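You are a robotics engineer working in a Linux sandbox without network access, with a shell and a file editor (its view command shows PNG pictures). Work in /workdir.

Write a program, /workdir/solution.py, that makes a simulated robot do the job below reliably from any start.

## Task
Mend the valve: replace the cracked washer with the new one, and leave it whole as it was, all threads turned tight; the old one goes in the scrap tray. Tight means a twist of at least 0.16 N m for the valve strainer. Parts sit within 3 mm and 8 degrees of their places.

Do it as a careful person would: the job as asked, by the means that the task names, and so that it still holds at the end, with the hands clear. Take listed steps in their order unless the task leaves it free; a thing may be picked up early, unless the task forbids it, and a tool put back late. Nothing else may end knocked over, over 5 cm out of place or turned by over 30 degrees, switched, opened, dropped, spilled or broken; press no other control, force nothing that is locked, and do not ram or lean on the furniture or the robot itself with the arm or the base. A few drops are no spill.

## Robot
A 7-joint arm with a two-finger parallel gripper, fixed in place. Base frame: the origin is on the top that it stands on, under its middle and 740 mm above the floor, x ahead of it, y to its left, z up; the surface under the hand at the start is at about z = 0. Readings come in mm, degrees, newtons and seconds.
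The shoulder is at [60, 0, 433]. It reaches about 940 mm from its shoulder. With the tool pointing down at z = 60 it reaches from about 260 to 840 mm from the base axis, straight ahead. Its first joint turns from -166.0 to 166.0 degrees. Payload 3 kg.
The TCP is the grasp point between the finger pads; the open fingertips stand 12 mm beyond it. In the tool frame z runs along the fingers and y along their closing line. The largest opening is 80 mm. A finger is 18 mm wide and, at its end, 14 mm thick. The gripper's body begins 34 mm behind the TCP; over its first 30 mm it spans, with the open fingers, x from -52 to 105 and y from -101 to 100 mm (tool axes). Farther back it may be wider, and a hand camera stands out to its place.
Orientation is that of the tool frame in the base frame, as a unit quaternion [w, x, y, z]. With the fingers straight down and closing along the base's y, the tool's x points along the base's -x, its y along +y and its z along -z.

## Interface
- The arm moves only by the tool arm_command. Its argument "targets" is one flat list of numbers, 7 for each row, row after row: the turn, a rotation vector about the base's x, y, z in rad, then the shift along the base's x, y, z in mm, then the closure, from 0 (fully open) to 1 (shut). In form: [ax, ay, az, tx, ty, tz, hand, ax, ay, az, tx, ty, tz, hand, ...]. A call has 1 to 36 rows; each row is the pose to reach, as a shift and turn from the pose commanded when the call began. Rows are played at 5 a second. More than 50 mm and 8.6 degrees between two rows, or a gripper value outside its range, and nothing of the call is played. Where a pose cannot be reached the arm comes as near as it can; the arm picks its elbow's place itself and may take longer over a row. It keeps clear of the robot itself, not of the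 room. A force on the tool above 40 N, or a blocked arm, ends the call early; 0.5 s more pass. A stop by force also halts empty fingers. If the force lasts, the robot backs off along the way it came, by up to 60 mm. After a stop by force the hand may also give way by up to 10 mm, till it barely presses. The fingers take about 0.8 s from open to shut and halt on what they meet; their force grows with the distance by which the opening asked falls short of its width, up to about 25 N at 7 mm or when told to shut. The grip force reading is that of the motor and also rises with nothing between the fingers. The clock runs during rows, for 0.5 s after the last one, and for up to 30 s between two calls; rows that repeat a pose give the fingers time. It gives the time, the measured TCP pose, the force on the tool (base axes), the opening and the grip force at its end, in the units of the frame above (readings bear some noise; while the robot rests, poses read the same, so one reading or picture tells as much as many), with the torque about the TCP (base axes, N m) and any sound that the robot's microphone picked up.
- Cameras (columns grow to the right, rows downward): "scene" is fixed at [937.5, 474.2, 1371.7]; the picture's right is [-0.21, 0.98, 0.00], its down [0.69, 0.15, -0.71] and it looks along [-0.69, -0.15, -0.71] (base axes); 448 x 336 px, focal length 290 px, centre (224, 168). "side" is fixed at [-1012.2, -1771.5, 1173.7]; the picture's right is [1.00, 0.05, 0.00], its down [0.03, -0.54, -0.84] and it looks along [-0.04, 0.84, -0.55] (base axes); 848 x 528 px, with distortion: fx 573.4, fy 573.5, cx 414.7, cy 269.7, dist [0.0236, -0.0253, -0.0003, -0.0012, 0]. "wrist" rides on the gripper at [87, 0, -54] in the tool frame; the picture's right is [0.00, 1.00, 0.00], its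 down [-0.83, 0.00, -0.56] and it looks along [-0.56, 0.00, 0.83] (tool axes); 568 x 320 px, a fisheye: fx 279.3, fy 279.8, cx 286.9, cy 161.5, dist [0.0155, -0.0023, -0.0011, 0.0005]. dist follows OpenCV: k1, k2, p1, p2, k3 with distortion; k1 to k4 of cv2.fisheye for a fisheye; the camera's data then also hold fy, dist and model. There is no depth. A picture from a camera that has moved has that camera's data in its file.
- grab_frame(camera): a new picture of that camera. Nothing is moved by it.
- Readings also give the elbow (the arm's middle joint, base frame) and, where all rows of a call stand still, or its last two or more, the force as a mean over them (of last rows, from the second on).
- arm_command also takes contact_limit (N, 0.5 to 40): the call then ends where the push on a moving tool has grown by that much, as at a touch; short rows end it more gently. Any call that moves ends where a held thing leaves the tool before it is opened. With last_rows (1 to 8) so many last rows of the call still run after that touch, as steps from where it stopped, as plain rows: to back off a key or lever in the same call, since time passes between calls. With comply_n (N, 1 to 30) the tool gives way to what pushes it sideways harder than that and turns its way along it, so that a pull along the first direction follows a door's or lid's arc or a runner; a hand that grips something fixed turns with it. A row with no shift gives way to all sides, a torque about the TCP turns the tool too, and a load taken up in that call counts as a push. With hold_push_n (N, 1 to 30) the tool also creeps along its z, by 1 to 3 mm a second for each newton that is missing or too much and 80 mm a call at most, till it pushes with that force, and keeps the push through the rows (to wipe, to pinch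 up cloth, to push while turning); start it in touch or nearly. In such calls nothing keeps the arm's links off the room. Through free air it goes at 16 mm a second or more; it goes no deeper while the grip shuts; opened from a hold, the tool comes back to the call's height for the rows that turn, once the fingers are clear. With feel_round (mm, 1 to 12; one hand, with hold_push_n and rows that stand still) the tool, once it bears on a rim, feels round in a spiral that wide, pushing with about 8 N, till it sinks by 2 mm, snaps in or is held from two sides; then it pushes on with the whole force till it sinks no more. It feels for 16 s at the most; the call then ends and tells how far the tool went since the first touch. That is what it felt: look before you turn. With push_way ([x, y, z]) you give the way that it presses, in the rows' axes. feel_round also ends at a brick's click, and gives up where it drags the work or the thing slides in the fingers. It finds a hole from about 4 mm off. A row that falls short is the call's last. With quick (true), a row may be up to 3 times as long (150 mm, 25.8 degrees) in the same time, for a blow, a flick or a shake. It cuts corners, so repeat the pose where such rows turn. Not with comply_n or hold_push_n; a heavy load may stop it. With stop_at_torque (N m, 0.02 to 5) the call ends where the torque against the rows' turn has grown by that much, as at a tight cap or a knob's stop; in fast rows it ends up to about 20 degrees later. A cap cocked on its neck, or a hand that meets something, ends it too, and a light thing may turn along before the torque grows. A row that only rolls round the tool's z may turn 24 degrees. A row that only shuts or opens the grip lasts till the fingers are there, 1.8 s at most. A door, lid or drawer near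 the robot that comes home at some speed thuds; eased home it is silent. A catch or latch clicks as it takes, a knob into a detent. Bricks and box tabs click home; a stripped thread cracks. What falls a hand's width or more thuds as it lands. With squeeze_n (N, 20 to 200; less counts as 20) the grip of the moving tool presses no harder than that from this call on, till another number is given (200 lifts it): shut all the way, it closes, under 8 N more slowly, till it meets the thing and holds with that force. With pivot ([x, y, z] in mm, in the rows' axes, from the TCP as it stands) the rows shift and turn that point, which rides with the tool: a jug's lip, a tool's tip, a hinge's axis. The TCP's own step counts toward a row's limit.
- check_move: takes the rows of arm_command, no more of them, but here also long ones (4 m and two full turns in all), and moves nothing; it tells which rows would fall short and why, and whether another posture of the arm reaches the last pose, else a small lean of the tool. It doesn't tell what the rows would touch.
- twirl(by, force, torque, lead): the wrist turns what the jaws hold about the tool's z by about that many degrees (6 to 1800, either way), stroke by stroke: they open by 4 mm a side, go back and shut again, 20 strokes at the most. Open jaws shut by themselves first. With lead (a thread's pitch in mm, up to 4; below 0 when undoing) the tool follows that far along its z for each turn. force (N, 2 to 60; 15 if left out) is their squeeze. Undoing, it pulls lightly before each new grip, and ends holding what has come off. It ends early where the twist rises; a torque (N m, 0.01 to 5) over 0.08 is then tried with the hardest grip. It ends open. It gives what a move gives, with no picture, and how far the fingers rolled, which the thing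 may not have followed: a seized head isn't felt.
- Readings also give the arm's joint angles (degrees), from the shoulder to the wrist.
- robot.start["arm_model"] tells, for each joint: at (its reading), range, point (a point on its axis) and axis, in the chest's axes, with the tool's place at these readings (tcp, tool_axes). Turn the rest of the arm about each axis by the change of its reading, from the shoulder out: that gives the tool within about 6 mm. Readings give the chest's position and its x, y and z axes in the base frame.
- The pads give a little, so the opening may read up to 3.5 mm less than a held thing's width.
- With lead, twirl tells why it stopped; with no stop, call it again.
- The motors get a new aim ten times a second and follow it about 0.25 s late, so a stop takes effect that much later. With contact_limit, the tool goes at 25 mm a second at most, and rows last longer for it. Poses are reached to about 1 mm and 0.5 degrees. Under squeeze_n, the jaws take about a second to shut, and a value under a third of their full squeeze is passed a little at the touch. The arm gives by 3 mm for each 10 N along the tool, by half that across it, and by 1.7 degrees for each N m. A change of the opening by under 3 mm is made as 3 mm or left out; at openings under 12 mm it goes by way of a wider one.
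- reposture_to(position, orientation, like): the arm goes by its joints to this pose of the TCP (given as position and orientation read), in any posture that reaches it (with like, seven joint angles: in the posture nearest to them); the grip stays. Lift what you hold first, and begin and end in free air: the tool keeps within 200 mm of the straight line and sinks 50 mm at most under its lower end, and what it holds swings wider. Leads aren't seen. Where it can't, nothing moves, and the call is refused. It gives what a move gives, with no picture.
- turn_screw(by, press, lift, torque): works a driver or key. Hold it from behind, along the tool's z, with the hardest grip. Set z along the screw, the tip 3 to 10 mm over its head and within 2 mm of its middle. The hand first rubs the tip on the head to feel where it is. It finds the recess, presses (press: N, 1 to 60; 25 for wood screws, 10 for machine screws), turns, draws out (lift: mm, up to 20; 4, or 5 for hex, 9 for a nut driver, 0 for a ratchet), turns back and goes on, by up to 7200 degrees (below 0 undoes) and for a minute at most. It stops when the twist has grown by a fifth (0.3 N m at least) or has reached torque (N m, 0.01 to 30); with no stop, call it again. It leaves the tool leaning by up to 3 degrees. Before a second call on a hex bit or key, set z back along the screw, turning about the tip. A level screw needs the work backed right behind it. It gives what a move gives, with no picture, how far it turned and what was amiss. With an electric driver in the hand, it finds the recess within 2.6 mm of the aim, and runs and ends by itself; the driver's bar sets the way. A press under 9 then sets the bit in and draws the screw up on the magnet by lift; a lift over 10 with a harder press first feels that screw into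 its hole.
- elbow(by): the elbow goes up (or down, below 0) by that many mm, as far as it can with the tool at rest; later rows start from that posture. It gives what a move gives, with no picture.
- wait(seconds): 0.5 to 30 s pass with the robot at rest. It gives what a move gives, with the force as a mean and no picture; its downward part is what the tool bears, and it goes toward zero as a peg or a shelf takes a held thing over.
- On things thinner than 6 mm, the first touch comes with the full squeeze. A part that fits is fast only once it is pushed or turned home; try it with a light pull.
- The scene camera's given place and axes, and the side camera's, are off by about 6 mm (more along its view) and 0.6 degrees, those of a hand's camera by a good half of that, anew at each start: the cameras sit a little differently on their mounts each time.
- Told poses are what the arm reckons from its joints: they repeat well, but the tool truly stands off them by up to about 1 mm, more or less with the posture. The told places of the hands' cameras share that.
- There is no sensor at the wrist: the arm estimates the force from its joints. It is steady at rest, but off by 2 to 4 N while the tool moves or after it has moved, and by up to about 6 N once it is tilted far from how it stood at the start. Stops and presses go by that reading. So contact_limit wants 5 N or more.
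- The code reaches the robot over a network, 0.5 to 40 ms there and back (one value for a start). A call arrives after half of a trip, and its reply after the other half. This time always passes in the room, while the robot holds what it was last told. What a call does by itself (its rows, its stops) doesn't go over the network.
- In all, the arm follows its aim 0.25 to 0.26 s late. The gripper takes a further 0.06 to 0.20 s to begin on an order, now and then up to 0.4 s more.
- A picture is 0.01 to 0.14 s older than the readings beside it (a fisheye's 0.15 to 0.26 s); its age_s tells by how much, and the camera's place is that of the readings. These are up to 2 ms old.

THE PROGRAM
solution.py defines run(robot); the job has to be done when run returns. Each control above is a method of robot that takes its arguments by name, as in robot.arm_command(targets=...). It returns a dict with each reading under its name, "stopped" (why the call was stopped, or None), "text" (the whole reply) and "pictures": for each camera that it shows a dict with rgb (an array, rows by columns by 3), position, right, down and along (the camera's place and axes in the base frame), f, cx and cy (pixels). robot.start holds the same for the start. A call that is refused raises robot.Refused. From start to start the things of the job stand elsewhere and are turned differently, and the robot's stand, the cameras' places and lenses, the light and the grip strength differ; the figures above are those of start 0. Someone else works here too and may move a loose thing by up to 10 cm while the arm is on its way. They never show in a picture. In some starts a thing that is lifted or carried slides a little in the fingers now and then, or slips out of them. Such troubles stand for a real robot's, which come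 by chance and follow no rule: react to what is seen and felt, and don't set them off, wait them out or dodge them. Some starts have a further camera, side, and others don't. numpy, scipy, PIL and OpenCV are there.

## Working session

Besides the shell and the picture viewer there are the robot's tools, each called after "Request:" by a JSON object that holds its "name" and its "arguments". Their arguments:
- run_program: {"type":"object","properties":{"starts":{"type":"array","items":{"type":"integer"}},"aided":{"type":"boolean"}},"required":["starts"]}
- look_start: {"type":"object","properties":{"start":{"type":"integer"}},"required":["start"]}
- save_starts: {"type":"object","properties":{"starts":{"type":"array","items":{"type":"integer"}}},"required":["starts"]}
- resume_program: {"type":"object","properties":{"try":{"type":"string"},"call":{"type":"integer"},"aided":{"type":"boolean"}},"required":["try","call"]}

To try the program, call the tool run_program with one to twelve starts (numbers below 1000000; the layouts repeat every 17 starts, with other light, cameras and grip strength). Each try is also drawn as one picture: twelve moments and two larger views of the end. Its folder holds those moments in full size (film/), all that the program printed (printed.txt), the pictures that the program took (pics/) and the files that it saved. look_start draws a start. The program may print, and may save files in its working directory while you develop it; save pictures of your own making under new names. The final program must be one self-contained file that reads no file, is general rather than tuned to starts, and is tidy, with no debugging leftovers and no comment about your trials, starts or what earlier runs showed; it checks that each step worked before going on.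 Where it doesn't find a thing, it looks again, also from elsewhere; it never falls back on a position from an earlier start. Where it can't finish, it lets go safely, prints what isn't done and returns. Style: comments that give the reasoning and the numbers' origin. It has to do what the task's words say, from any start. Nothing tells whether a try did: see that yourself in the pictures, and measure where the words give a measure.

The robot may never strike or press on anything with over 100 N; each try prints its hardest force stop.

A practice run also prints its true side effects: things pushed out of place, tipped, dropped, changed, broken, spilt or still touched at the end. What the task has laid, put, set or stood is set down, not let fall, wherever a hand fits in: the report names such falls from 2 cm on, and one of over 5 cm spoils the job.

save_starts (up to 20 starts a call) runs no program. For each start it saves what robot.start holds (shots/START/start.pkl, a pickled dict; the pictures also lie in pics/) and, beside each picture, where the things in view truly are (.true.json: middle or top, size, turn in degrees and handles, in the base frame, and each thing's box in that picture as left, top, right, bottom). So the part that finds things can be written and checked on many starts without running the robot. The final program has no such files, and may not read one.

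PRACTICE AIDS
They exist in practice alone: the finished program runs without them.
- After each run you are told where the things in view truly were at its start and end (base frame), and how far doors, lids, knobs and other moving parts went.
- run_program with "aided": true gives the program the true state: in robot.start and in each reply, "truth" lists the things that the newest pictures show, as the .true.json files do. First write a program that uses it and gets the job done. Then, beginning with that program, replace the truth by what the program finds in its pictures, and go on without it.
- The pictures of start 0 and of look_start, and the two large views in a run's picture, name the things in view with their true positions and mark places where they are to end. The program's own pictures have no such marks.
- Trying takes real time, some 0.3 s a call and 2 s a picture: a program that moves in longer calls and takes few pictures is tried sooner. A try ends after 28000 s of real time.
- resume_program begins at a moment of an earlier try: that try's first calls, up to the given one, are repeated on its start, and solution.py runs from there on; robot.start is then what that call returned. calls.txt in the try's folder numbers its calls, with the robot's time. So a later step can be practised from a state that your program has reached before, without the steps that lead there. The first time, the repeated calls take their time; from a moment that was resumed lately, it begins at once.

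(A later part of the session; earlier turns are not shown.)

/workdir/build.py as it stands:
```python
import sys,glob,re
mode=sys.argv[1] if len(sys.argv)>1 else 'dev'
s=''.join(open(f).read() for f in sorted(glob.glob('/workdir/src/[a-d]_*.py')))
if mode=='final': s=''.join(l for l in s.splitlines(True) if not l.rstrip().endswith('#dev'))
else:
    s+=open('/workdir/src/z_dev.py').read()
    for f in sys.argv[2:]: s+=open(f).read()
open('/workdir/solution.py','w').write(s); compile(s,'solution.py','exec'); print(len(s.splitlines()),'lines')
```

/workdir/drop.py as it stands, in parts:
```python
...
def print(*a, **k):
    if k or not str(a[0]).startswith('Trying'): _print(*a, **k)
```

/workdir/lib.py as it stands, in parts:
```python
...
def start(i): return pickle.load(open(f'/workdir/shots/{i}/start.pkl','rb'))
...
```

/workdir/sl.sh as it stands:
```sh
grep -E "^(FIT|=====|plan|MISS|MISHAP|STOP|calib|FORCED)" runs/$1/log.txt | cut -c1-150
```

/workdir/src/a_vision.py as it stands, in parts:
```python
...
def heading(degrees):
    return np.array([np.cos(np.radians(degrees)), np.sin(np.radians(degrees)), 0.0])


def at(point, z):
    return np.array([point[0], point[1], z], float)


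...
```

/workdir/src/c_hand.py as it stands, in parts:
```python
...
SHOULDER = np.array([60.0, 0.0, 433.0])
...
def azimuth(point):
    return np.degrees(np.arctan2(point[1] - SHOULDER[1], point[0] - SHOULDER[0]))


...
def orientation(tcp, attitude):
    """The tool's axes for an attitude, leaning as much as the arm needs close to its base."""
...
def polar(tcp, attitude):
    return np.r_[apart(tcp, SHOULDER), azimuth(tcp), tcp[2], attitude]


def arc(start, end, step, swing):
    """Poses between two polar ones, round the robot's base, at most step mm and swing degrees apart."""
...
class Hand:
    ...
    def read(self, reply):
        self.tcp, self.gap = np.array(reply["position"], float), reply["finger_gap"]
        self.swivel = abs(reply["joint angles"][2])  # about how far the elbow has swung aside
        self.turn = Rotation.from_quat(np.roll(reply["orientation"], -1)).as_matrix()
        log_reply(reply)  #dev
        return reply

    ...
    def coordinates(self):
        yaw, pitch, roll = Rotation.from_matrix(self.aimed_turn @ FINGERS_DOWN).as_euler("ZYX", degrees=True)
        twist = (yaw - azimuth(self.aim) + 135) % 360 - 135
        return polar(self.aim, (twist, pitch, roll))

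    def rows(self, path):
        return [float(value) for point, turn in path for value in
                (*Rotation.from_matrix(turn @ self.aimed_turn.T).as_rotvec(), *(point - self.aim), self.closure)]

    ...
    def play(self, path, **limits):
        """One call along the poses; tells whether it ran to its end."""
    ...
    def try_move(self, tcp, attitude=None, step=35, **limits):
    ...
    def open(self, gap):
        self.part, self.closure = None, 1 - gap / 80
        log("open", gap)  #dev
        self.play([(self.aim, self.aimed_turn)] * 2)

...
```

```bash
cd /workdir && cat > x2.py <<'E'
def run(robot):
    h = Hand(robot)
    def rp(tcp, att, like=True):
        tcp = np.array(tcp, float)
        q = np.roll(Rotation.from_matrix(orientation(tcp, att)).as_quat(), 1)
        k = dict(like=[float(a) for a in (azimuth(tcp), 0, 0, 130, 0, 60, -att[0])]) if like else {}
        try:
            r = h.read(robot.reposture_to(position=tcp.tolist(), orientation=q.tolist(), **k)); h.aim, h.aimed_turn = h.tcp, h.turn
            print('ok', tcp, att, r['joint angles'], r['time']); return True
        except robot.Refused as e: print('refused', tcp, att, e)
    print(robot.start['arm_model'])
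    rp([155.76, 357.39, 450], (0, 12, 0)) or rp(h.aim, h.attitude) or rp([-100, 450, 450], (-90, 0, 0)) or rp([190, 480, 450], (0, 0, 0)) or rp([155.76, 357.39, 450], (0, 12, 0), False)
E
python build.py dev x2.py; python dv.py f 020_start6 13 14 15 16 17 18; sh sl.sh 020_start6 | sed -E 's/ +/ /g' | awk '/FORCED/{p=1} p' | grep -v "FIT [0-9]* valve" | cut -c1-125 | head -40
```

```text
1373 lines
FORCED DROP strainer [ 318.36 -254.76 139.66] row 1 of 4 valve off 195.26
MISHAP the strainer isn't in the fingers
===== strainer park
plan 0.0 0.0 [ 318.56 -255.36 160. ] [30 0 0] 72.1 0
FIT 13 strainer 0.08 [ 341.35 -282.28 25.8 ] tilt 90.0 ['grey'] mid [ 347.1 -246.1 25.8] no
plan 4.0 4.0 [ 318.56 -255.36 200. ] [30 10 0] 80.0 0
FIT 14 strainer 0.32 [ 357.24 -104.54 14.36] tilt 27.01 ['blue'] mid [ 345.4 -116.2 47. ] no
plan 4.0 4.0 [ 318.56 -255.36 200. ] [170 10 0] 80.0 0
FIT 15 strainer 0.44 [ 205.98 -142.68 73.22] tilt 179.12 ['grey'] mid [ 206. -142.1 36.6] OK
plan 0.0 0.0 [ 205.96 -142.11 160. ] [30 0 0] 72.1 0
FIT 16 strainer 0.3 [ 204.18 -143.9 73.2 ] tilt 180.0 ['grey'] mid [ 204.2 -143.9 36.6] no
plan 4.0 4.0 [ 318.56 -255.36 200. ] [-70 10 0] 80.0 0
FIT 17 strainer 0.43 [ 206.36 -143.34 73.2 ] tilt 179.15 ['grey'] mid [ 205.9 -143.1 36.6] OK
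plan 4.0 4.0 [ 518.56 -255.36 200. ] [30 10 0] 80.0 0
FIT 18 strainer 0.31 [ 499.26 -180.98 18.69] tilt 0.08 ['brass'] mid [ 499.2 -181. 55.3] no
plan 4.0 4.0 [418.56 -82.15 200. ] [30 10 0] 80.0 0
FIT 19 strainer 0.27 [ 525.12 -194.53 18.7 ] tilt 0.0 ['brass'] mid [ 525.1 -194.5 55.3] no
plan 4.0 4.0 [ 326.37 -138.01 200. ] [30 10 0] 80.0 0
FIT 20 strainer 0.29 [357.42 -98.84 12.82] tilt 20.0 ['blue'] mid [344.9 -98.8 47.2] no
plan 4.0 4.0 [ 127.06 -292.41 200. ] [30 10 0] 80.0 0
FIT 21 strainer 0.47 [ 205.67 -145.46 73.21] tilt 179.19 ['grey'] mid [ 206.2 -145.4 36.6] OK
plan 0.0 0.0 [ 206.17 -145.38 160. ] [30 0 0] 72.1 0
FIT 22 strainer 0.28 [ 204.31 -144.18 73.25] tilt 179.75 ['grey'] mid [ 204.5 -144.2 36.6] no
plan 4.0 4.0 [ 218.56 -428.56 200. ] [30 10 0] 80.0 0
FIT 23 strainer 0.16 [ 264.46 -470.56 11.67] tilt 22.27 ['red'] mid [ 252.6 -463.4 45.5] no
plan 4.0 4.0 [ 418.56 -428.56 200. ] [30 10 0] 80.0 0
FIT 24 strainer 0.32 [ 529.5 -283.4 29.79] tilt 89.59 ['grey'] mid [ 552. -312.2 30.1] no
plan 4.0 4.0 [ 318.56 -255.36 200. ] [110 10 0] 80.0 0
FIT 25 strainer 0.4 [ 206.11 -142.59 73.22] tilt 179.19 ['grey'] mid [ 206.2 -142.1 36.6] OK
plan 0.0 0.0 [ 206.21 -142.08 160. ] [30 0 0] 72.1 0
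FIT 26 strainer 0.3 [ 204.02 -144.16 73.24] tilt 179.78 ['grey'] mid [ 204.2 -144.2 36.6] no
plan 4.0 4.0 [ 318.56 -255.36 200. ] [-20 10 0] 80.0 0
FIT 27 strainer 0.28 [ 361.76 -107.2 12.82] tilt 20.0 ['blue'] mid [ 350.9 -113.5 47.2] no
plan 4.0 4.0 [ 127.06 -292.41 200. ] [170 10 0] 80.0 0
FIT 28 strainer 0.44 [ 205.65 -147.08 73.2 ] tilt 180.0 ['grey'] mid [ 205.7 -147.1 36.6] OK
plan 0.0 0.0 [ 205.65 -147.08 160. ] [30 0 0] 72.1 0
FIT 29 strainer 0.32 [ 204.11 -144.25 73.23] tilt 179.77 ['grey'] mid [ 204.3 -144.2 36.6] no
plan 4.0 4.0 [ 218.56 -428.56 200. ] [170 10 0] 80.0 0
FIT 30 strainer 0.2 [ 87. -296.9 25.8] tilt 89.77 ['red'] mid [ 56.9 -317.7 25.9] no
plan 4.0 4.0 [ 418.56 -428.56 200. ] [170 10 0] 80.0 0
```

Request:
{"name": "resume_program", "arguments": {"try": "020_start11", "call": 2}}

```text
start 11: the program ran to its end; ended at 3 s after 5 calls; force stops 0; side effects: none; picture: runs/021_start11/film.png
truly, at the start (base frame, mm): foot valve middle [188.0, 439.0, 63.0], turned -73.0 degrees; new washer middle [209.0, 608.0, 9.0], turned 172.0 degrees; valve strainer middle [188.0, 439.0, 95.0], turned -73.0 degrees; scrap tray inside top [237.0, 271.0, 4.0], turned -102.0 degrees; scrap tray middle [237.0, 271.0, 13.0], turned -102.0 degrees
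truly, at the end (base frame, mm): foot valve middle [188.0, 439.0, 63.0], turned -73.0 degrees; new washer middle [209.0, 608.0, 9.0], turned 172.0 degrees; valve strainer middle [188.0, 439.0, 95.0], turned -73.0 degrees; scrap tray inside top [237.0, 271.0, 4.0], turned -102.0 degrees
{'at': [50.87, -48.79, 70.62, 157.81, 55.99, 58.91, 75.37], 'range': [[-164.0, 164.0], [-99.0, 99.0], [-164.0, 164.0], [6.0, 174.0], [-164.0, 164.0], [-33.0, 179.0], [-209.0, 119.0]], 'point': [[60.0, 0.0, 0.0], [60.0, 0.0, 0.0], [-90.0, -184.4, 208.2], [-139.0, -121.3, 228.8], [-116.5, 237.4, 70.4], [-116.5, 237.4, 70.4], [-94.4, 322.7, -36.5]], 'axis': [[0.0, 0.0, 1.0], [-0.7757, 0.6311, 0.0], [-0.4748, -0.5835, 0.6588], [-0.6496, -0.2726, -0.7097], [0.2154, 0.8293, -0.5157], [-0.9678, 0.2519, 0.0009], [-0.0007, 0.001, -1.0]], 'slides': [False, False, False, False, False, False, False], 'tcp': [-94.5, 322.8, -136.5], 'tool_axes': [[-1.0, -0.0007, 0.0007], [-0.0007, 1.0, 0.001], [-0.0007, 0.001, -1.0]]}
refused [155.76 357.39 450.  ] (0, 12, 0) it found no way there; nothing moved
refused [-94.3 322.  450.9] (np.float64(-115.60339346737935), 0, 0) it found no way there; nothing moved
refused [-100.  450.  450.] (-90, 0, 0) it found no way there; nothing moved
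refused [190. 480. 450.] (0, 0, 0) it found no way there; nothing moved
refused [155.76 357.39 450.  ] (0, 12, 0) it found no way there; nothing moved
```

```bash
cd /workdir && python - <<'E'
s=open('x2.py').read()
s=s[:s.index("    print(robot.start['arm_model'])")]+'''
    def j(tag):
        r = robot.wait(seconds=.5); print(tag, np.round(r['joint angles']), r['elbow'], r['position'], r['time'])
    r = h.read(robot.elbow(by=300)); print(r['text'][-250:]); j('elbow')
    print(h.try_move(at(SHOULDER + 520 * heading(azimuth(h.aim)), 430))); j('out')
    r = h.read(robot.elbow(by=300)); j('elbow')
    rp(h.aim, h.attitude)
    print(h.try_move(at(SHOULDER + 520 * heading(75), 430), (0, 0, 0))); j('round')
    r = h.read(robot.elbow(by=300)); j('elbow')
    rp(h.aim, h.attitude)
'''
open('x2.py','w').write(s)
E
python build.py dev x2.py; python dv.py f 020_start6 16 29; python - <<'E'
import cv2,numpy as np
a=cv2.imread('/workdir/v/m.png'); b=cv2.imread('/workdir/shots/11/pics/000_scene.png') 
b=cv2.resize(b,(int(b.shape[1]*a.shape[0]/b.shape[0]),a.shape[0])); cv2.imwrite('/workdir/v/m.png',np.hstack([a[:,:a.shape[1]//2],b]))
E
```

```text
1381 lines
```

Request:
{"name": "resume_program", "arguments": {"try": "020_start11", "call": 2}}

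```text
start 11: the program ran to its end; ended at 14 s after 12 calls; force stops 0; side effects: none; picture: runs/022_start11/film.png
truly, at the start (base frame, mm): foot valve middle [188.0, 439.0, 63.0], turned -73.0 degrees; new washer middle [209.0, 608.0, 9.0], turned 172.0 degrees; valve strainer middle [188.0, 439.0, 95.0], turned -73.0 degrees; scrap tray inside top [237.0, 271.0, 4.0], turned -102.0 degrees; scrap tray middle [237.0, 271.0, 13.0], turned -102.0 degrees
truly, at the end (base frame, mm): foot valve middle [188.0, 439.0, 63.0], turned -73.0 degrees; new washer middle [209.0, 608.0, 9.0], turned 172.0 degrees; valve strainer middle [188.0, 439.0, 95.0], turned -73.0 degrees; scrap tray inside top [237.0, 271.0, 4.0], turned -102.0 degrees
ce: 0.1
joint angles: [50.2, -61.6, 51.2, 145.7, 43.5, 85.3, 76.3]
elbow: [-151.8, -153.0, 629.0]
out of reach, approached as far as the arm can: row 1
chest position: [0.1, -0.0, 432.8]
chest axes: [[1.0, 0.0, 0.0], [0.0, 1.0, 0.0], [0.0, 0.0, 1.0]]
elbow [ 50. -62.  51. 146.  44.  85.  76.] [-152.1, -154.1, 629.2] [-94.1, 322.1, 450.3] 4.3
True
out [ 18. -62.  74. 119.  58.  88.  75.] [-219.1, -6.1, 603.0] [-164.7, 469.4, 429.2] 7.2
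elbow [ 18. -62.  74. 119.  58.  88.  75.] [-219.1, -6.1, 603.0] [-164.7, 469.4, 429.3] 9.1
refused [-164.71  468.94  430.  ] (np.float64(-115.60339346737935), 0, 0) it found no way there; nothing moved
False
round [ -6. -78.  69. 118.  69. 102.  19.] [-233.1, 110.0, 527.1] [-10.4, 515.8, 428.9] 12.2
elbow [ -6. -78.  69. 118.  69. 102.  19.] [-233.1, 110.0, 527.1] [-10.4, 515.8, 428.9] 14.1
refused [-10.2 516.  429. ] (np.float64(-64.50291829870278), 0, 0) it found no way there; nothing moved
```

View /workdir/v/m.png

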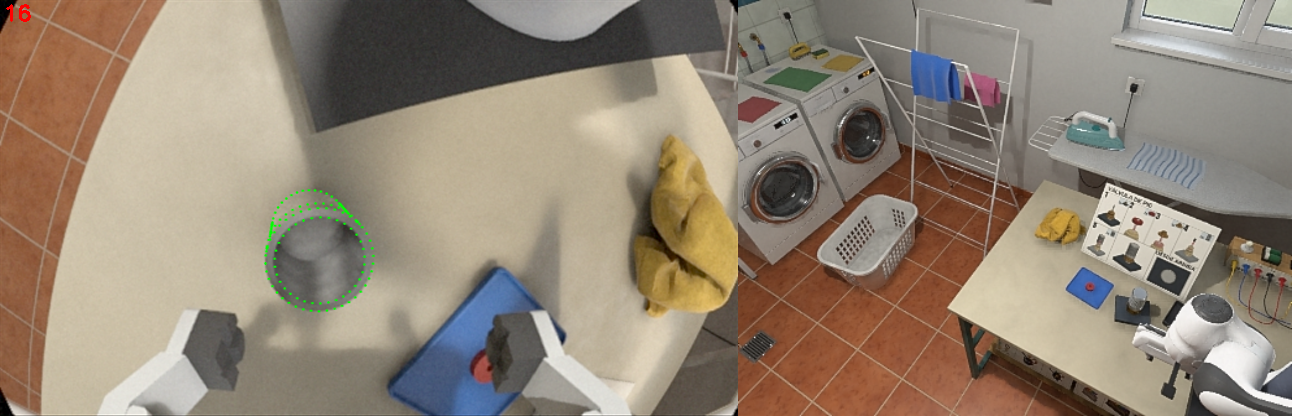

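```bash
cd /workdir && python - <<'E'
s=open('x2.py').read()
s=s[:s.index("    r = h.read(robot.elbow(by=300)); print")]+'''
    def ck(legs):
        stops = [h.coordinates()] + [polar(np.array(p, float), a) for p, a in legs]
        path = [pose for start, end in zip(stops, stops[1:]) for pose in arc(start, end, 120, 25)]
        print('check', legs, len(path), robot.check_move(targets=h.rows(path))['text'][:420])
    ck([([188, 439, 420], (0, 0, 0))]); ck([([188, 439, 320], (0, 0, 0))])
    for by in (30, 30, 30):
        r = h.read(robot.elbow(by=by)); print('out of reach' in r['text']); j('elbow')
    rp([188, 439, 420], (0, 0, 0)) or rp([188, 439, 330], (0, 0, 0))
    print(h.try_move(h.aim, (60, 0, 0))); j('twist')
    ck([([188, 439, 420], (0, 0, 0))])
'''
open('x2.py','w').write(s)
E
python build.py dev x2.py; ls shots/11/pics runs/022_start11 runs/022_start11/film
```

```text
1385 lines
runs/022_start11:
calls.txt
film
film.png
log.txt
printed.txt
solution.py

runs/022_start11/film:
00_0s.png
01_0s.png
02_6s.png
03_6s.png
04_6s.png
05_6s.png
06_11s.png
07_11s.png
08_11s.png
09_11s.png
10_14s.png
11_14s.png

shots/11/pics:
000_scene.json
000_scene.png
000_scene.true.json
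000_side.json
000_side.png
000_side.true.json
000_wrist.json
000_wrist.png
000_wrist.true.json
```

Request:
{"name": "resume_program", "arguments": {"try": "020_start11", "call": 1}}

```text
start 11: the program ran to its end; ended at 13 s after 13 calls; force stops 0; side effects: none; picture: runs/023_start11/film.png
truly, at the start (base frame, mm): foot valve middle [188.0, 439.0, 63.0], turned -73.0 degrees; new washer middle [209.0, 608.0, 9.0], turned 172.0 degrees; valve strainer middle [188.0, 439.0, 95.0], turned -73.0 degrees; scrap tray inside top [237.0, 271.0, 4.0], turned -102.0 degrees; scrap tray middle [237.0, 271.0, 13.0], turned -102.0 degrees
truly, at the end (base frame, mm): foot valve middle [188.0, 439.0, 63.0], turned -73.0 degrees; new washer middle [209.0, 608.0, 9.0], turned 172.0 degrees; valve strainer middle [188.0, 439.0, 95.0], turned -73.0 degrees; scrap tray inside top [237.0, 271.0, 4.0], turned -102.0 degrees; scrap tray middle [237.0, 271.0, 13.0], turned -102.0 degrees
check [([188, 439, 420], (0, 0, 0))] 3 would fall short: row 1, 2, 3 (row 1: the arm would meet the robot's body; short by 34.0 mm and 8.0 degrees; another posture of the arm reaches the last pose)
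check [([188, 439, 320], (0, 0, 0))] 3 would fall short: row 1, 2, 3 (row 1: the arm would meet the robot's body; short by 32.0 mm and 8.0 degrees; another posture of the arm reaches the last pose)
True
elbow [ 51. -49.  71. 158.  56.  59.  75.] [-138.8, -121.0, 662.1] [-94.5, 322.9, 296.3] 2.8
True
elbow [ 51. -49.  71. 158.  56.  59.  75.] [-138.8, -121.0, 662.1] [-94.5, 322.9, 296.3] 4.7
True
elbow [ 51. -49.  71. 158.  56.  59.  75.] [-138.8, -121.0, 662.1] [-94.5, 322.9, 296.3] 6.5
refused [188. 439. 420.] (0, 0, 0) it found no way there; nothing moved
refused [188. 439. 330.] (0, 0, 0) it found no way there; nothing moved
True
twist [  51.  -49.   71.  158.   56.   59. -100.] [-140.9, -121.9, 658.9] [-94.8, 322.6, 296.3] 12.5
check [([188, 439, 420], (0, 0, 0))] 5 would fall short: row 2, 3, 4, 5 (row 2: the arm would meet the robot's body; short by 54.0 mm and 17.0 degrees; another posture of the arm reaches the last pose)
```

```bash
cd /workdir && python - <<'E'
import cv2,numpy as np
a=cv2.imread('shots/11/pics/000_side.png'); b=cv2.imread('runs/022_start11/film/11_14s.png'); print(a.shape,b.shape)
b=cv2.resize(b,(int(b.shape[1]*a.shape[0]/b.shape[0]),a.shape[0])); cv2.imwrite('v/m.png',np.hstack([a,b]))
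E
```

```text
(528, 848, 3) (400, 640, 3)
```

View /workdir/v/m.png

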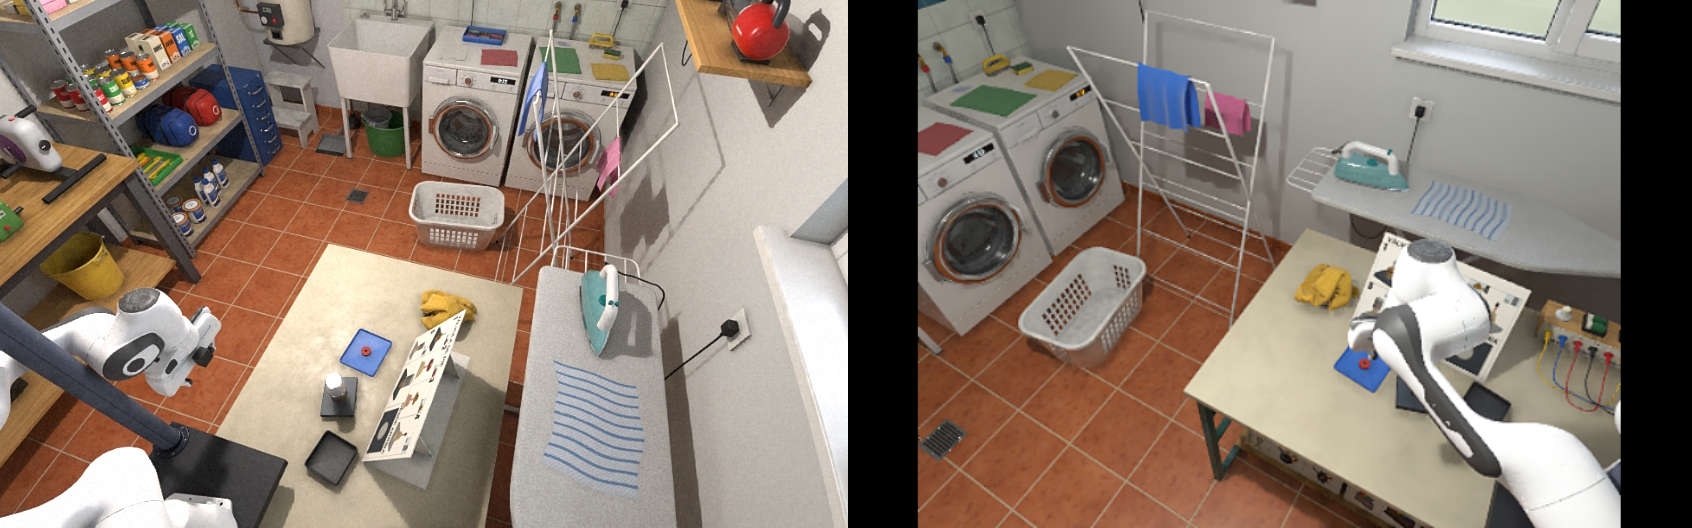

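Request:
{"name": "save_starts", "arguments": {"starts": [17,18,19,20,21,22,23,24,25,26,27,28,29,30,31,32,33,45,62,79]}}

```text
shots/17: start.pkl, pics/000_scene.true.json, pics/000_wrist.true.json, pics/000_side.true.json
shots/18: start.pkl, pics/000_scene.true.json, pics/000_wrist.true.json, pics/000_side.true.json
shots/19: start.pkl, pics/000_scene.true.json, pics/000_wrist.true.json, pics/000_side.true.json
shots/20: start.pkl, pics/000_scene.true.json, pics/000_wrist.true.json, pics/000_side.true.json
shots/21: start.pkl, pics/000_scene.true.json, pics/000_wrist.true.json, pics/000_side.true.json
shots/22: start.pkl, pics/000_scene.true.json, pics/000_wrist.true.json, pics/000_side.true.json
shots/23: start.pkl, pics/000_scene.true.json, pics/000_wrist.true.json, pics/000_side.true.json
shots/24: start.pkl, pics/000_scene.true.json, pics/000_wrist.true.json, pics/000_side.true.json
shots/25: start.pkl, pics/000_scene.true.json, pics/000_wrist.true.json, pics/000_side.true.json
shots/26: start.pkl, pics/000_scene.true.json, pics/000_wrist.true.json, pics/000_side.true.json
shots/27: start.pkl, pics/000_scene.true.json, pics/000_wrist.true.json, pics/000_side.true.json
shots/28: start.pkl, pics/000_scene.true.json, pics/000_wrist.true.json, pics/000_side.true.json
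shots/29: start.pkl, pics/000_scene.true.json, pics/000_wrist.true.json, pics/000_side.true.json
shots/30: start.pkl, pics/000_scene.true.json, pics/000_wrist.true.json, pics/000_side.true.json
shots/31: start.pkl, pics/000_scene.true.json, pics/000_wrist.true.json, pics/000_side.true.json
shots/32: start.pkl, pics/000_scene.true.json, pics/000_wrist.true.json, pics/000_side.true.json
shots/33: start.pkl, pics/000_scene.true.json, pics/000_wrist.true.json, pics/000_side.true.json
shots/45: start.pkl, pics/000_scene.true.json, pics/000_wrist.true.json, pics/000_side.true.json
shots/62: start.pkl, pics/000_scene.true.json, pics/000_wrist.true.json, pics/000_side.true.json
shots/79: start.pkl, pics/000_scene.true.json, pics/000_wrist.true.json, pics/000_side.true.json
```

```bash
cd /workdir && python - <<'E'
import pickle,glob,numpy as np
for s in sorted((int(p.split('/')[1]) for p in glob.glob('shots/*/start.pkl')),key=lambda s:(s%17,s)):
    d=pickle.load(open(f'shots/{s}/start.pkl','rb')); print(s,np.round(d['position']).astype(int),np.round(d['joint angles']).astype(int), *[(k,np.round(p['position']).astype(int).tolist()) for k,p in d['pictures'].items() if k!='wrist'])
print(d.keys())
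E
```

```text
0 [ 19 517 299] [100   6  -5 133   1  42  94] ('scene', [938, 474, 1372]) ('side', [-1012, -1772, 1174])
17 [-183  503  316] [128  10 -12 124   3  46 114] ('scene', [805, 72, 1066]) ('side', [123, 1160, 1166])
1 [468 128 368] [ 15 -16   2 146   1  50  17] ('scene', [771, -1122, 511]) ('side', [1140, -1894, 807])
18 [ 373 -269  364] [-40 -18   0 149   0  49 -40] ('scene', [697, -894, 1161]) ('side', [1104, -200, 994])
2 [463 306 380] [ 35  -4   2 131   0  53  37] ('scene', [-224, 279, 1252]) ('side', [-610, 2926, 1159])
19 [316 425 277] [ 59   5   0 138   0  37  59] ('scene', [-438, 212, 1003]) ('side', [944, -295, 1174])
3 [278 416 277] [ 62   1   0 143   0  36  62] ('scene', [1846, 2300, 1328]) ('side', [-376, 424, 675])
20 [515  15 326] [  1  -7   1 144   0  43   2] ('scene', [9, 422, 1307]) ('side', [1779, 2300, 1308])
4 [439 346 326] [ 42   2   0 132   0  45  42] ('scene', [990, -452, 391]) ('side', [1633, -816, 523])
21 [512 227 300] [ 26   4   1 135   0  41  27] ('scene', [432, -543, 1284]) ('side', [841, 585, 1283])
5 [550 -71 381] [ 24  -6 -32 133  -4  53  -5] ('scene', [974, 528, 1074]) ('side', [1351, -1188, 588])
22 [452 330 314] [ 40   3   0 133   0  43  40] ('scene', [539, -652, 1018]) ('side', [1017, -1097, 1387])
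6 [ 436 -201  336] [ 14 -17 -43 148 -16  46 -16] ('scene', [178, -1304, 720]) ('side', [1640, -428, 720])
23 [436  22 348] [  1 -23   2 156   1  47   2] ('scene', [88, -651, 1248]) ('side', [1115, -30, 1248])
7 [ -13 -433  356] [-98 -13  -1 145   0  48 -99] ('scene', [-561, -1374, 1378]) ('side', [388, -836, 1202])
24 [-154 -466  346] [-114    0    0  132    0   48 -115] ('scene', [647, -768, 1301]) ('side', [-408, -1010, 334])
8 [508 233 337] [ 27   0   1 134   0  47  28] ('scene', [-186, 253, 835]) ('side', [-150, -650, 634])
25 [484  24 297] [  1  -8   3 150   1  38   3] ('scene', [82, 356, 1303]) ('side', [1617, 2392, 1305])
9 [260 403 344] [ 60 -10   4 144   1  46  63] ('scene', [312, -670, 1213]) ('side', [820, 452, 1213])
26 [541 106 294] [ 12   2   1 138   0  40  12] ('scene', [436, -552, 1202]) ('side', [825, 623, 1202])
10 [210 465 366] [ 68  -5   4 135   0  50  72] ('scene', [-403, 2902, 1326]) ('side', [-780, -221, 404])
27 [ 58 375 278] [ 68 -15  24 160  11  34  83] ('scene', [217, 498, 756]) ('side', [678, 145, 1254])
11 [-94 323 296] [ 51 -49  71 158  56  59  75] ('scene', [-595, 473, 1227]) ('side', [550, 38, 1227])
28 [238 489 372] [ 69  -1   1 129   0  52  70] ('scene', [-1012, 384, 1282]) ('side', [353, -36, 1095])
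45 [276 463 333] [ 65   1   0 133   0  46  65] ('scene', [-1015, 402, 1296]) ('side', [-284, 168, 1107])
62 [265 441 305] [ 65   0   0 139   0  41  65] ('scene', [-486, 227, 1011]) ('side', [857, -372, 1182])
79 [256 341 294] [ 58 -13   2 156   1  37  60] ('scene', [-548, 438, 1209]) ('side', [-510, -2, 480])
12 [409 163 366] [ 23 -24   2 153   1  50  25] ('scene', [-414, 411, 1376]) ('side', [-303, 2945, 1377])
29 [-144  444  338] [ 75  -4  40 137   3  46 112] ('scene', [-906, 248, 434]) ('side', [498, -295, 433])
13 [350 285 352] [ 42 -18   3 151   1  47  44] ('scene', [363, -732, 1135]) ('side', [757, -216, 1135])
30 [258 411 322] [ 61  -6   4 144   1  43  64] ('scene', [711, -323, 1119]) ('side', [879, 945, 1119])
14 [479 -79 310] [ 14 -11 -25 150  -7  40  -6] ('scene', [1314, -1064, 930]) ('side', [1448, 800, 800])
31 [ 453 -173  330] [ 20 -16 -44 148 -16  45 -12] ('scene', [1052, -980, 536]) ('side', [1206, 674, 462])
15 [504 221 357] [ 24  -3   2 134   0  49  26] ('scene', [444, -498, 1219]) ('side', [812, 670, 1219])
32 [478  87 348] [ 10 -14   2 148   1  47  11] ('scene', [774, 651, 1272]) ('side', [1118, -1178, 1020])
16 [528  74 364] [  6  -8   2 138   0  50   9] ('scene', [718, 556, 1386]) ('side', [941, -884, 800])
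33 [476 -97 316] [ 16 -12 -30 149  -9  42  -6] ('scene', [963, 590, 1088]) ('side', [1014, -921, 692])
dict_keys(['stopped', 'text', 'time', 'position', 'orientation', 'ft_force', 'torque', 'finger_gap', 'grip_force', 'joint angles', 'elbow', 'chest position', 'chest axes', 'pictures', 'arm_model'])
```

```bash
cd /workdir
python - <<'E'
import pickle,glob,numpy as np,cv2
d=pickle.load(open('shots/11/start.pkl','rb')); p=d['pictures']['side']
def ray(u,v): return np.array(p['right'])*(u-p['cx'])/p['f']+np.array(p['down'])*(v-p['cy'])/p.get('fy',p['f'])+np.array(p['along'])
for (u,v),z in (((175,440),100),((287,463),100),((183,422),100),((0,315),500),((0,315),600)):
    r=ray(u,v); print((u,v),np.round(p['position']+r*(z-p['position'][2])/r[2]))
ims=[]
for s in sorted(int(q.split('/')[1]) for q in glob.glob('shots/*/start.pkl')):
    d=pickle.load(open(f'shots/{s}/start.pkl','rb')); best=None
    for k,p in d['pictures'].items():
        if k=='wrist': continue
        l=(np.array([0,0,500])-p['position'])@np.array([p['right'],p['down'],p['along']]).T
        c=l[:2]/l[2]*p['f']+(p['cx'],p['cy']); sc=p['f']/l[2]; H,W=p['rgb'].shape[:2]
        m=min(c[0],W-c[0],c[1],H-c[1])/sc
        if best is None or m>best[0]: best=(m,p,c,sc)
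    m,p,c,sc=best; k=180/(1400*sc)
    im=cv2.warpAffine(p['rgb'][:,:,::-1],np.array([[k,0,90-k*c[0]],[0,k,90-k*c[1]]]),(180,180),flags=cv2.INTER_AREA); ims.append(cv2.putText(im,str(s),(2,14),0,.5,(0,0,255),2))
ims+=[ims[0]*0]*(-len(ims)%8)
cv2.imwrite('v/m.png',np.vstack([np.hstack(ims[i:i+8]) for i in range(0,len(ims),8)]))
E
```

```text
(175, 440) [-162.  173.  100.]
(287, 463) [153. 208. 100.]
(183, 422) [-172.  219.  100.]
(0, 315) [-434.  234.  500.]
(0, 315) [-298.  207.  600.]
```

View /workdir/v/m.png

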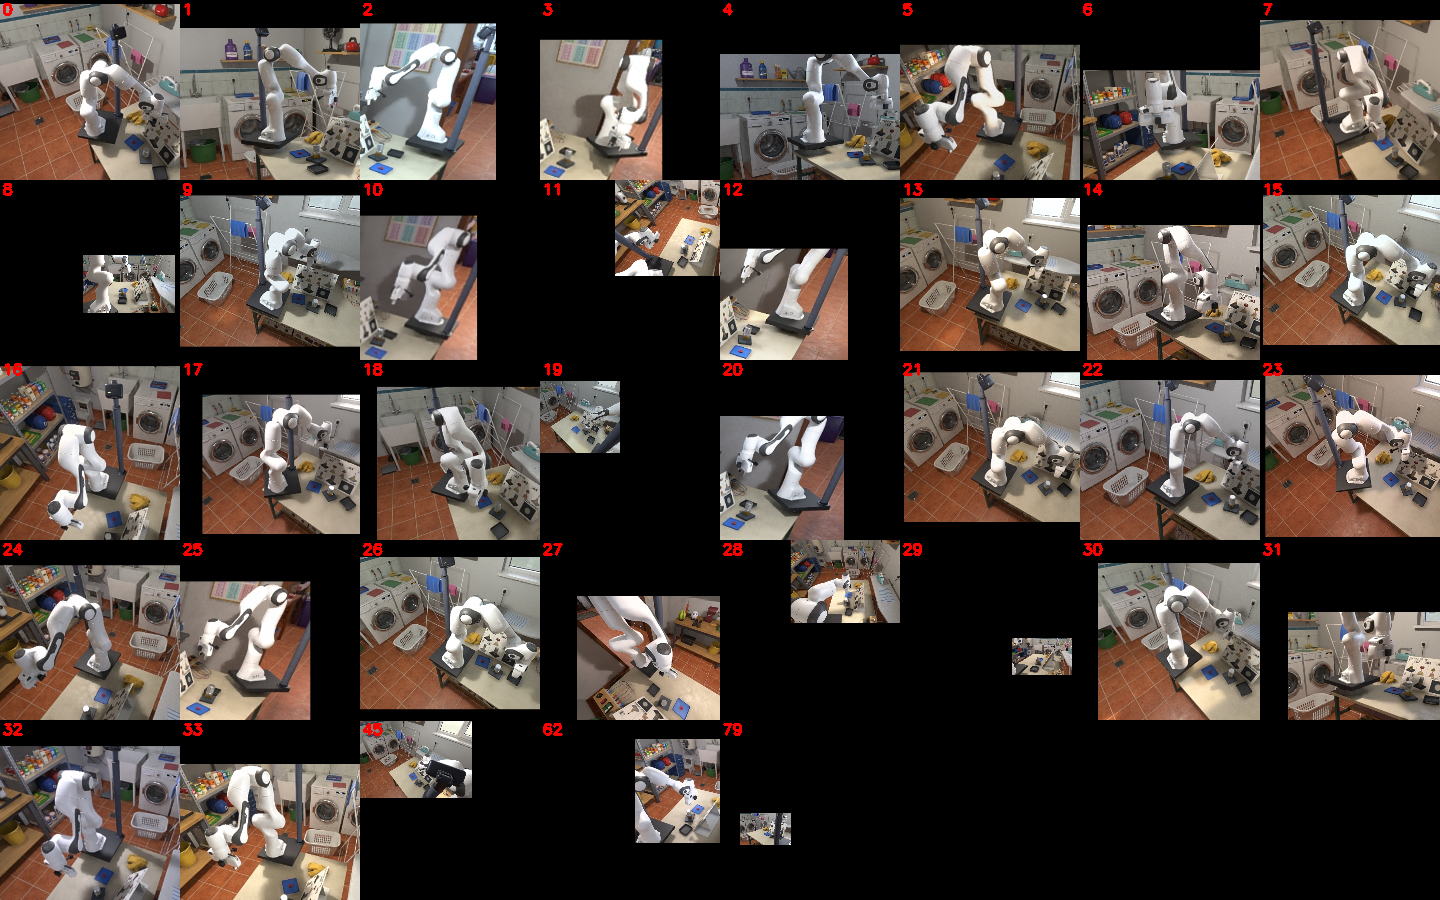

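```bash
cd /workdir && python - <<'E'
import pickle,glob,numpy as np,cv2
d=pickle.load(open('shots/11/start.pkl','rb')); p=d['pictures']['side']; print({k:v for k,v in p.items() if k!='rgb'})
def pr(P):
    l=(np.array(P)-p['position'])@np.array([p['right'],p['down'],p['along']]).T
    return np.round(l[:2]/l[2]*p['f']+(p['cx'],p['cy']))
for n,P in dict(tcp=d['position'],elbow=d['elbow'],wrist=(-116,237,503),sh=(60,0,433),base=(60,0,100),valve=(188,439,130)).items(): print(n,pr(P))
E
```

```text
{'position': array([ 550.4,   38.3, 1226.6]), 'right': array([0.9568, 0.2906, 0.    ]), 'down': array([ 0.2244, -0.7388, -0.6355]), 'along': array([-0.1847,  0.6081, -0.7721]), 'f': 403.7, 'cx': 414.7, 'cy': 269.7, 'fy': 403.8, 'dist': array([ 0.0236, -0.0253, -0.0003, -0.0012,  0.    ]), 'model': 'radial', 'age_s': 0.024}
tcp [201. 364.]
elbow [-196.  548.]
wrist [123. 352.]
sh [130. 521.]
base [208. 543.]
valve [334. 381.]
```

```bash
cd /workdir && python - <<'E'
s=open('x2.py').read()
s=s[:s.index("    ck([([188, 439, 420], (0, 0, 0))]); ck")]+'''
    for k in range(7):
        c = h.coordinates(); e = np.r_[380, c[1] + 45, 450, 0, 0, 0]
        print(h.play(arc(c, e, 35, 8))); j(f'az {e[1]:.0f}')
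        h.attitude = (0, 0, 0)
        if k >= 2: rp(h.aim, h.attitude)
'''
open('x2.py','w').write(s)
E
python build.py dev x2.py
```

```text
1385 lines
```

Request:
{"name": "resume_program", "arguments": {"try": "020_start11", "call": 4}}

```text
start 11: the program ran to its end; ended at 18 s after 19 calls; force stops 0; side effects: none; picture: runs/025_start11/film.png
truly, at the start (base frame, mm): foot valve middle [188.0, 439.0, 63.0], turned -73.0 degrees; new washer middle [209.0, 608.0, 9.0], turned 172.0 degrees; valve strainer middle [188.0, 439.0, 95.0], turned -73.0 degrees; scrap tray inside top [237.0, 271.0, 4.0], turned -102.0 degrees; scrap tray middle [237.0, 271.0, 13.0], turned -102.0 degrees
truly, at the end (base frame, mm): foot valve middle [188.0, 439.0, 63.0], turned -73.0 degrees; new washer middle [209.0, 608.0, 9.0], turned 172.0 degrees; valve strainer middle [188.0, 439.0, 95.0], turned -73.0 degrees; scrap tray inside top [237.0, 271.0, 4.0], turned -102.0 degrees
False
az 152 [ 43. -70.  55. 143.  51.  95.  23.] [-191.9, -141.0, 585.1] [-116.3, 320.1, 450.1] 7.5
False
az 164 [ 43. -70.  55. 143.  51.  95.  23.] [-191.9, -141.0, 585.1] [-116.3, 320.1, 450.1] 9.2
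False
az 164 [ 43. -70.  55. 143.  51.  95.  23.] [-191.9, -141.0, 585.1] [-116.3, 320.1, 450.1] 11.0
refused [-116.3  320.1  450.1] (0, 0, 0) it found no way there; nothing moved
False
az 164 [ 43. -70.  55. 143.  51.  95.  23.] [-191.9, -141.0, 585.1] [-116.3, 320.1, 450.1] 12.8
refused [-116.3  320.1  450.1] (0, 0, 0) it found no way there; nothing moved
False
az 164 [ 43. -70.  55. 143.  51.  95.  23.] [-191.9, -141.0, 585.1] [-116.3, 320.1, 450.1] 14.5
refused [-116.3  320.1  450.1] (0, 0, 0) it found no way there; nothing moved
False
az 164 [ 43. -70.  55. 143.  51.  95.  23.] [-191.9, -141.0, 585.1] [-116.3, 320.1, 450.1] 16.3
refused [-116.3  320.1  450.1] (0, 0, 0) it found no way there; nothing moved
False
az 164 [ 43. -70.  55. 143.  51.  95.  23.] [-191.9, -141.0, 585.1] [-116.3, 320.1, 450.1] 18.1
refused [-116.3  320.1  450.1] (0, 0, 0) it found no way there; nothing moved
```

```bash
cd /workdir && grep -m2 "out of reach" runs/025_start11/log.txt | cut -c100-330; python - <<'E'
import pickle,glob,numpy as np,cv2
d=pickle.load(open('shots/11/start.pkl','rb')); ims=[]
for cam,(x,y,w,h) in dict(side=(0,268,330,260),scene=(283,206,165,130)).items():
    p=d['pictures'][cam]; k=520/h
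    im=cv2.resize((255*(p['rgb'][y:y+h,x:x+w,::-1]/255)**.7).astype(np.uint8),None,fx=k,fy=k,interpolation=cv2.INTER_CUBIC)
    def pr(P):
        l=(np.array(P)-p['position'])@np.array([p['right'],p['down'],p['along']]).T
        return tuple(((l[:2]/l[2]*p['f']+(p['cx']-x,p['cy']-y))*k).astype(int).tolist())
    pts=[(60,0,100)]+[np.array(q)+(0,0,433) for q in d['arm_model']['point']]+[d['position']]
    for a,b in zip(pts,pts[1:]): cv2.line(im,pr(a),pr(b),(0,200,0),1)
    cv2.line(im,pr((-162,172,100)),pr((-162,172,700)),(0,0,255),1)
    ims.append(im)
cv2.imwrite('v/m.png',np.hstack(ims))
E
```

```text
5] ["out of reach, approached as far as the arm can: row 1 (row 1: the arm would meet the robot's body; short by 0.0 mm and 5.0 degrees)"]
] ["out of reach, approached as far as the arm can: row 5 (row 5: the arm would meet the robot's body; short by 7.0 mm and 3.0 degrees)"]
```

View /workdir/v/m.png

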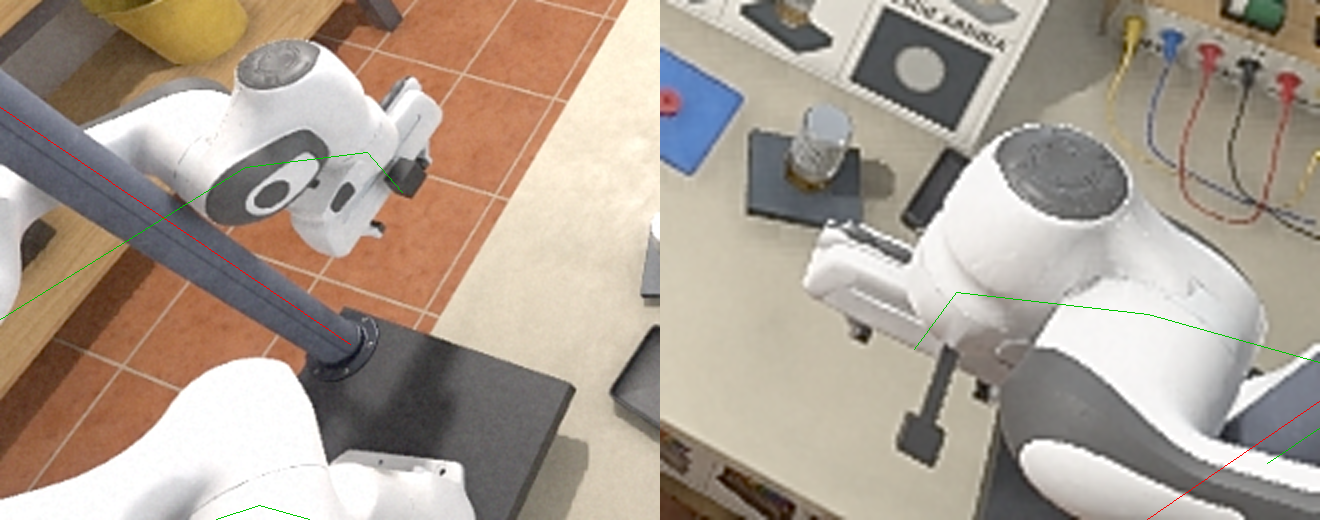

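```bash
cd /workdir && python - <<'E'
s=open('x2.py').read()
s=s[:s.index("    for k in range(7):")]+'''
    c = h.coordinates()
    for r, z, tw in product((300, 360, 480), (296, 430), (-115, -60)):
        stops = [c] + [np.r_[r, c[1] + 25 * k, z, tw, 0, 0] for k in range(1, 14)]
        path = [arc(a, b, 1000, 200)[-1] for a, b in zip(stops, stops[1:])]
        print(r, z, tw, robot.check_move(targets=h.rows(path))['text'][:150])
'''
open('x2.py','w').write(s)
E
python build.py dev x2.py
```

```text
1386 lines
```

Request:
{"name": "resume_program", "arguments": {"try": "020_start11", "call": 1}}

```text
start 11: the program ran to its end; ended at 1 s after 12 calls; force stops 0; side effects: none; picture: runs/026_start11/film.png
truly, at the start (base frame, mm): foot valve middle [188.0, 439.0, 63.0], turned -73.0 degrees; new washer middle [209.0, 608.0, 9.0], turned 172.0 degrees; valve strainer middle [188.0, 439.0, 95.0], turned -73.0 degrees; scrap tray inside top [237.0, 271.0, 4.0], turned -102.0 degrees; scrap tray middle [237.0, 271.0, 13.0], turned -102.0 degrees
truly, at the end (base frame, mm): foot valve middle [188.0, 439.0, 63.0], turned -73.0 degrees; new washer middle [209.0, 608.0, 9.0], turned 172.0 degrees; valve strainer middle [188.0, 439.0, 95.0], turned -73.0 degrees; scrap tray inside top [237.0, 271.0, 4.0], turned -102.0 degrees; scrap tray middle [237.0, 271.0, 13.0], turned -102.0 degrees
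300 296 -115 would fall short: row 1, 2, 3, 4, 5, 6, 7, 8, 9, 10, 11, 12, 13 (row 1: the arm would meet the robot's body; short by 153.0 mm and 25.0 degrees; anoth
300 296 -60 would fall short: row 1, 2, 3, 4, 5, 6, 7, 8, 9, 10, 11, 12, 13 (row 1: the arm would meet the robot's body; short by 153.0 mm and 81.0 degrees; anoth
300 430 -115 would fall short: row 1, 2, 3, 4, 5, 6, 7, 8, 9, 10, 11, 12, 13 (row 1: the arm would meet the robot's body; short by 203.0 mm and 25.0 degrees; anoth
300 430 -60 would fall short: row 1, 2, 3, 4, 5, 6, 7, 8, 9, 10, 11, 12, 13 (row 1: the arm would meet the robot's body; short by 203.0 mm and 81.0 degrees; anoth
360 296 -115 would fall short: row 1, 2, 3, 4, 5, 6, 7, 8, 9, 10, 11, 12, 13 (row 1: the arm would meet the robot's body; short by 155.0 mm and 25.0 degrees; anoth
360 296 -60 would fall short: row 1, 2, 3, 4, 5, 6, 7, 8, 9, 10, 11, 12, 13 (row 1: the arm would meet the robot's body; short by 155.0 mm and 81.0 degrees; anoth
360 430 -115 would fall short: row 1, 2, 3, 4, 5, 6, 7, 8, 9, 10, 11, 12, 13 (row 1: the arm would meet the robot's body; short by 205.0 mm and 25.0 degrees; anoth
360 430 -60 would fall short: row 1, 2, 3, 4, 5, 6, 7, 8, 9, 10, 11, 12, 13 (row 1: the arm would meet the robot's body; short by 205.0 mm and 81.0 degrees; anoth
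480 296 -115 would fall short: row 1, 2, 3, 4, 5, 6, 7, 8, 9, 10, 11, 12, 13 (row 1: the arm would meet the robot's body; short by 217.0 mm and 25.0 degrees; anoth
480 296 -60 would fall short: row 1, 2, 3, 4, 5, 6, 7, 8, 9, 10, 11, 12, 13 (row 1: the arm would meet the robot's body; short by 217.0 mm and 81.0 degrees; anoth
480 430 -115 would fall short: row 1, 2, 3, 4, 5, 6, 7, 8, 9, 10, 11, 12, 13 (row 1: the arm would meet the robot's body; short by 255.0 mm and 25.0 degrees; anoth
480 430 -60 would fall short: row 1, 2, 3, 4, 5, 6, 7, 8, 9, 10, 11, 12, 13 (row 1: the arm would meet the robot's body; short by 255.0 mm and 81.0 degrees; anoth
```

```bash
cd /workdir && cat > t24.py <<'E'
import pickle,numpy as np,cv2
from scipy.spatial.transform import Rotation as R
d=pickle.load(open('shots/11/start.pkl','rb'))
def ray(cam,u,v):
    p=d['pictures'][cam]; K=np.array([[p['f'],0,p['cx']],[0,p.get('fy',p['f']),p['cy']],[0,0,1]])
    x,y=cv2.undistortPoints(np.array([[[u,v]]],float),K,np.array(p.get('dist',np.zeros(5))))[0,0]
    return p['position'],np.array(p['right'])*x+np.array(p['down'])*y+np.array(p['along'])
print({k:v for k,v in d['pictures']['scene'].items() if k!='rgb'})
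az=lambda cam,u,v:np.degrees(np.arctan2(*ray(cam,u,v)[1][1::-1]))
print('side',[az('side',u/2,268+v/2) for u,v in ((0,72),(0,155),(355,318),(325,362))])
print('scene',[az('scene',283+(u-660)/4,206+v/4) for u,v in ((1230,408),(1320,328))])
for z in (0,100,200): o,r=ray('side',170,440); print(o+r*(z-o[2])/r[2])
m=d['arm_model']
def fk(q):
    P=np.array(m['point']+[m['tcp']]); A=np.array(m['axis'])
    for i in range(7):
        r=R.from_rotvec(np.radians(q[i]-m['at'][i])*A[i]); P[i+1:]=P[i]+r.apply(P[i+1:]-P[i]); A[i:]=r.apply(A[i:])
    return (P+(0,0,433))[[3,4,6,7]].round().astype(int).tolist()
for q in ([51,-49,71,158,56,59,75],[31,-72,56,145,54,95,44],[18,-62,74,119,58,88,75],[-6,-78,69,118,69,102,19],[43,-70,55,143,51,95,23]): print(fk(q))
E
python t24.py
```

```text
{'position': array([-594.7,  473.3, 1226.9]), 'right': array([ 0.4835, -0.8753,  0.    ]), 'down': array([-0.631 , -0.3485, -0.6931]), 'along': array([ 0.6067,  0.3351, -0.7208]), 'f': 303.3, 'cx': 224.0, 'cy': 168.0, 'age_s': 0.03}
side [np.float64(167.88019427394792), np.float64(171.40820821604376), np.float64(166.89551890891676), np.float64(171.4706424201871)]
scene [np.float64(-32.60762402970248), np.float64(-32.17224625242257)]
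[-236.49185748  184.31610728    0.        ]
[-172.33957821  172.41197331  100.        ]
[-108.18729895  160.50783934  200.        ]
[[-140, -123, 661], [-118, 236, 501], [-95, 321, 394], [-95, 321, 294]]
[[-221, -89, 575], [-83, 272, 645], [-43, 347, 535], [-48, 345, 435]]
[[-220, -8, 601], [-189, 382, 639], [-166, 469, 534], [-166, 471, 434]]
[[-233, 108, 528], [-64, 445, 638], [-9, 514, 531], [-8, 514, 431]]
[[-191, -142, 586], [-138, 240, 658], [-114, 321, 548], [-116, 318, 448]]
```

```bash
cd /workdir && python - <<'E'
s=open('x2.py').read()
s=s[:s.index("    c = h.coordinates()")]+'''
    print(h.try_move(at(SHOULDER + 520 * heading(azimuth(h.aim)), 450))); j('out')
    for k in range(7):
        c = h.coordinates(); e = np.r_[520 if k < 1 else 400, c[1] + 45, 450, -60, 0, 0]
        print(h.play(arc(c, e, 35, 8))); j(f'az {e[1]:.0f}')
        h.attitude = (-60, 0, 0)
        if k >= 1 and rp([188, 439, 450], (0, 0, 0)): break
        if k >= 2: rp(h.aim, h.attitude)
'''
open('x2.py','w').write(s)
E
python build.py dev x2.py
```

```text
1389 lines
```

Request:
{"name": "resume_program", "arguments": {"try": "020_start11", "call": 4}}

```text
start 11: the program ran to its end; ended at 20 s after 7 calls; force stops 0; side effects: none; picture: runs/027_start11/film.png
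truly, at the start (base frame, mm): foot valve middle [188.0, 439.0, 63.0], turned -73.0 degrees; new washer middle [209.0, 608.0, 9.0], turned 172.0 degrees; valve strainer middle [188.0, 439.0, 95.0], turned -73.0 degrees; scrap tray inside top [237.0, 271.0, 4.0], turned -102.0 degrees; scrap tray middle [237.0, 271.0, 13.0], turned -102.0 degrees
truly, at the end (base frame, mm): foot valve middle [188.0, 439.0, 63.0], turned -73.0 degrees; new washer middle [209.0, 608.0, 9.0], turned 172.0 degrees; valve strainer middle [188.0, 439.0, 95.0], turned -73.0 degrees; scrap tray inside top [237.0, 271.0, 4.0], turned -102.0 degrees; foot valve leaflet middle [432.0, 487.0, 133.0], turned -95.0 degrees
False
out [ 31. -72.  54. 144.  52.  97.  45.] [-220.8, -89.1, 574.0] [-48.1, 343.4, 450.4] 6.7
True
az 152 [ 52. -66.  71. 117.  61.  95.  18.] [-173.0, -172.0, 583.9] [-401.1, 240.3, 449.6] 10.8
True
az 197 [108. -82.  58. 137.  61. 105.   8.] [91.1, -313.0, 520.9] [-321.3, -119.7, 449.3] 15.2
ok [188. 439. 450.] (0, 0, 0) [70.9, -16.3, 2.6, 133.6, 1.0, 62.8, -1.0] 20.1
```

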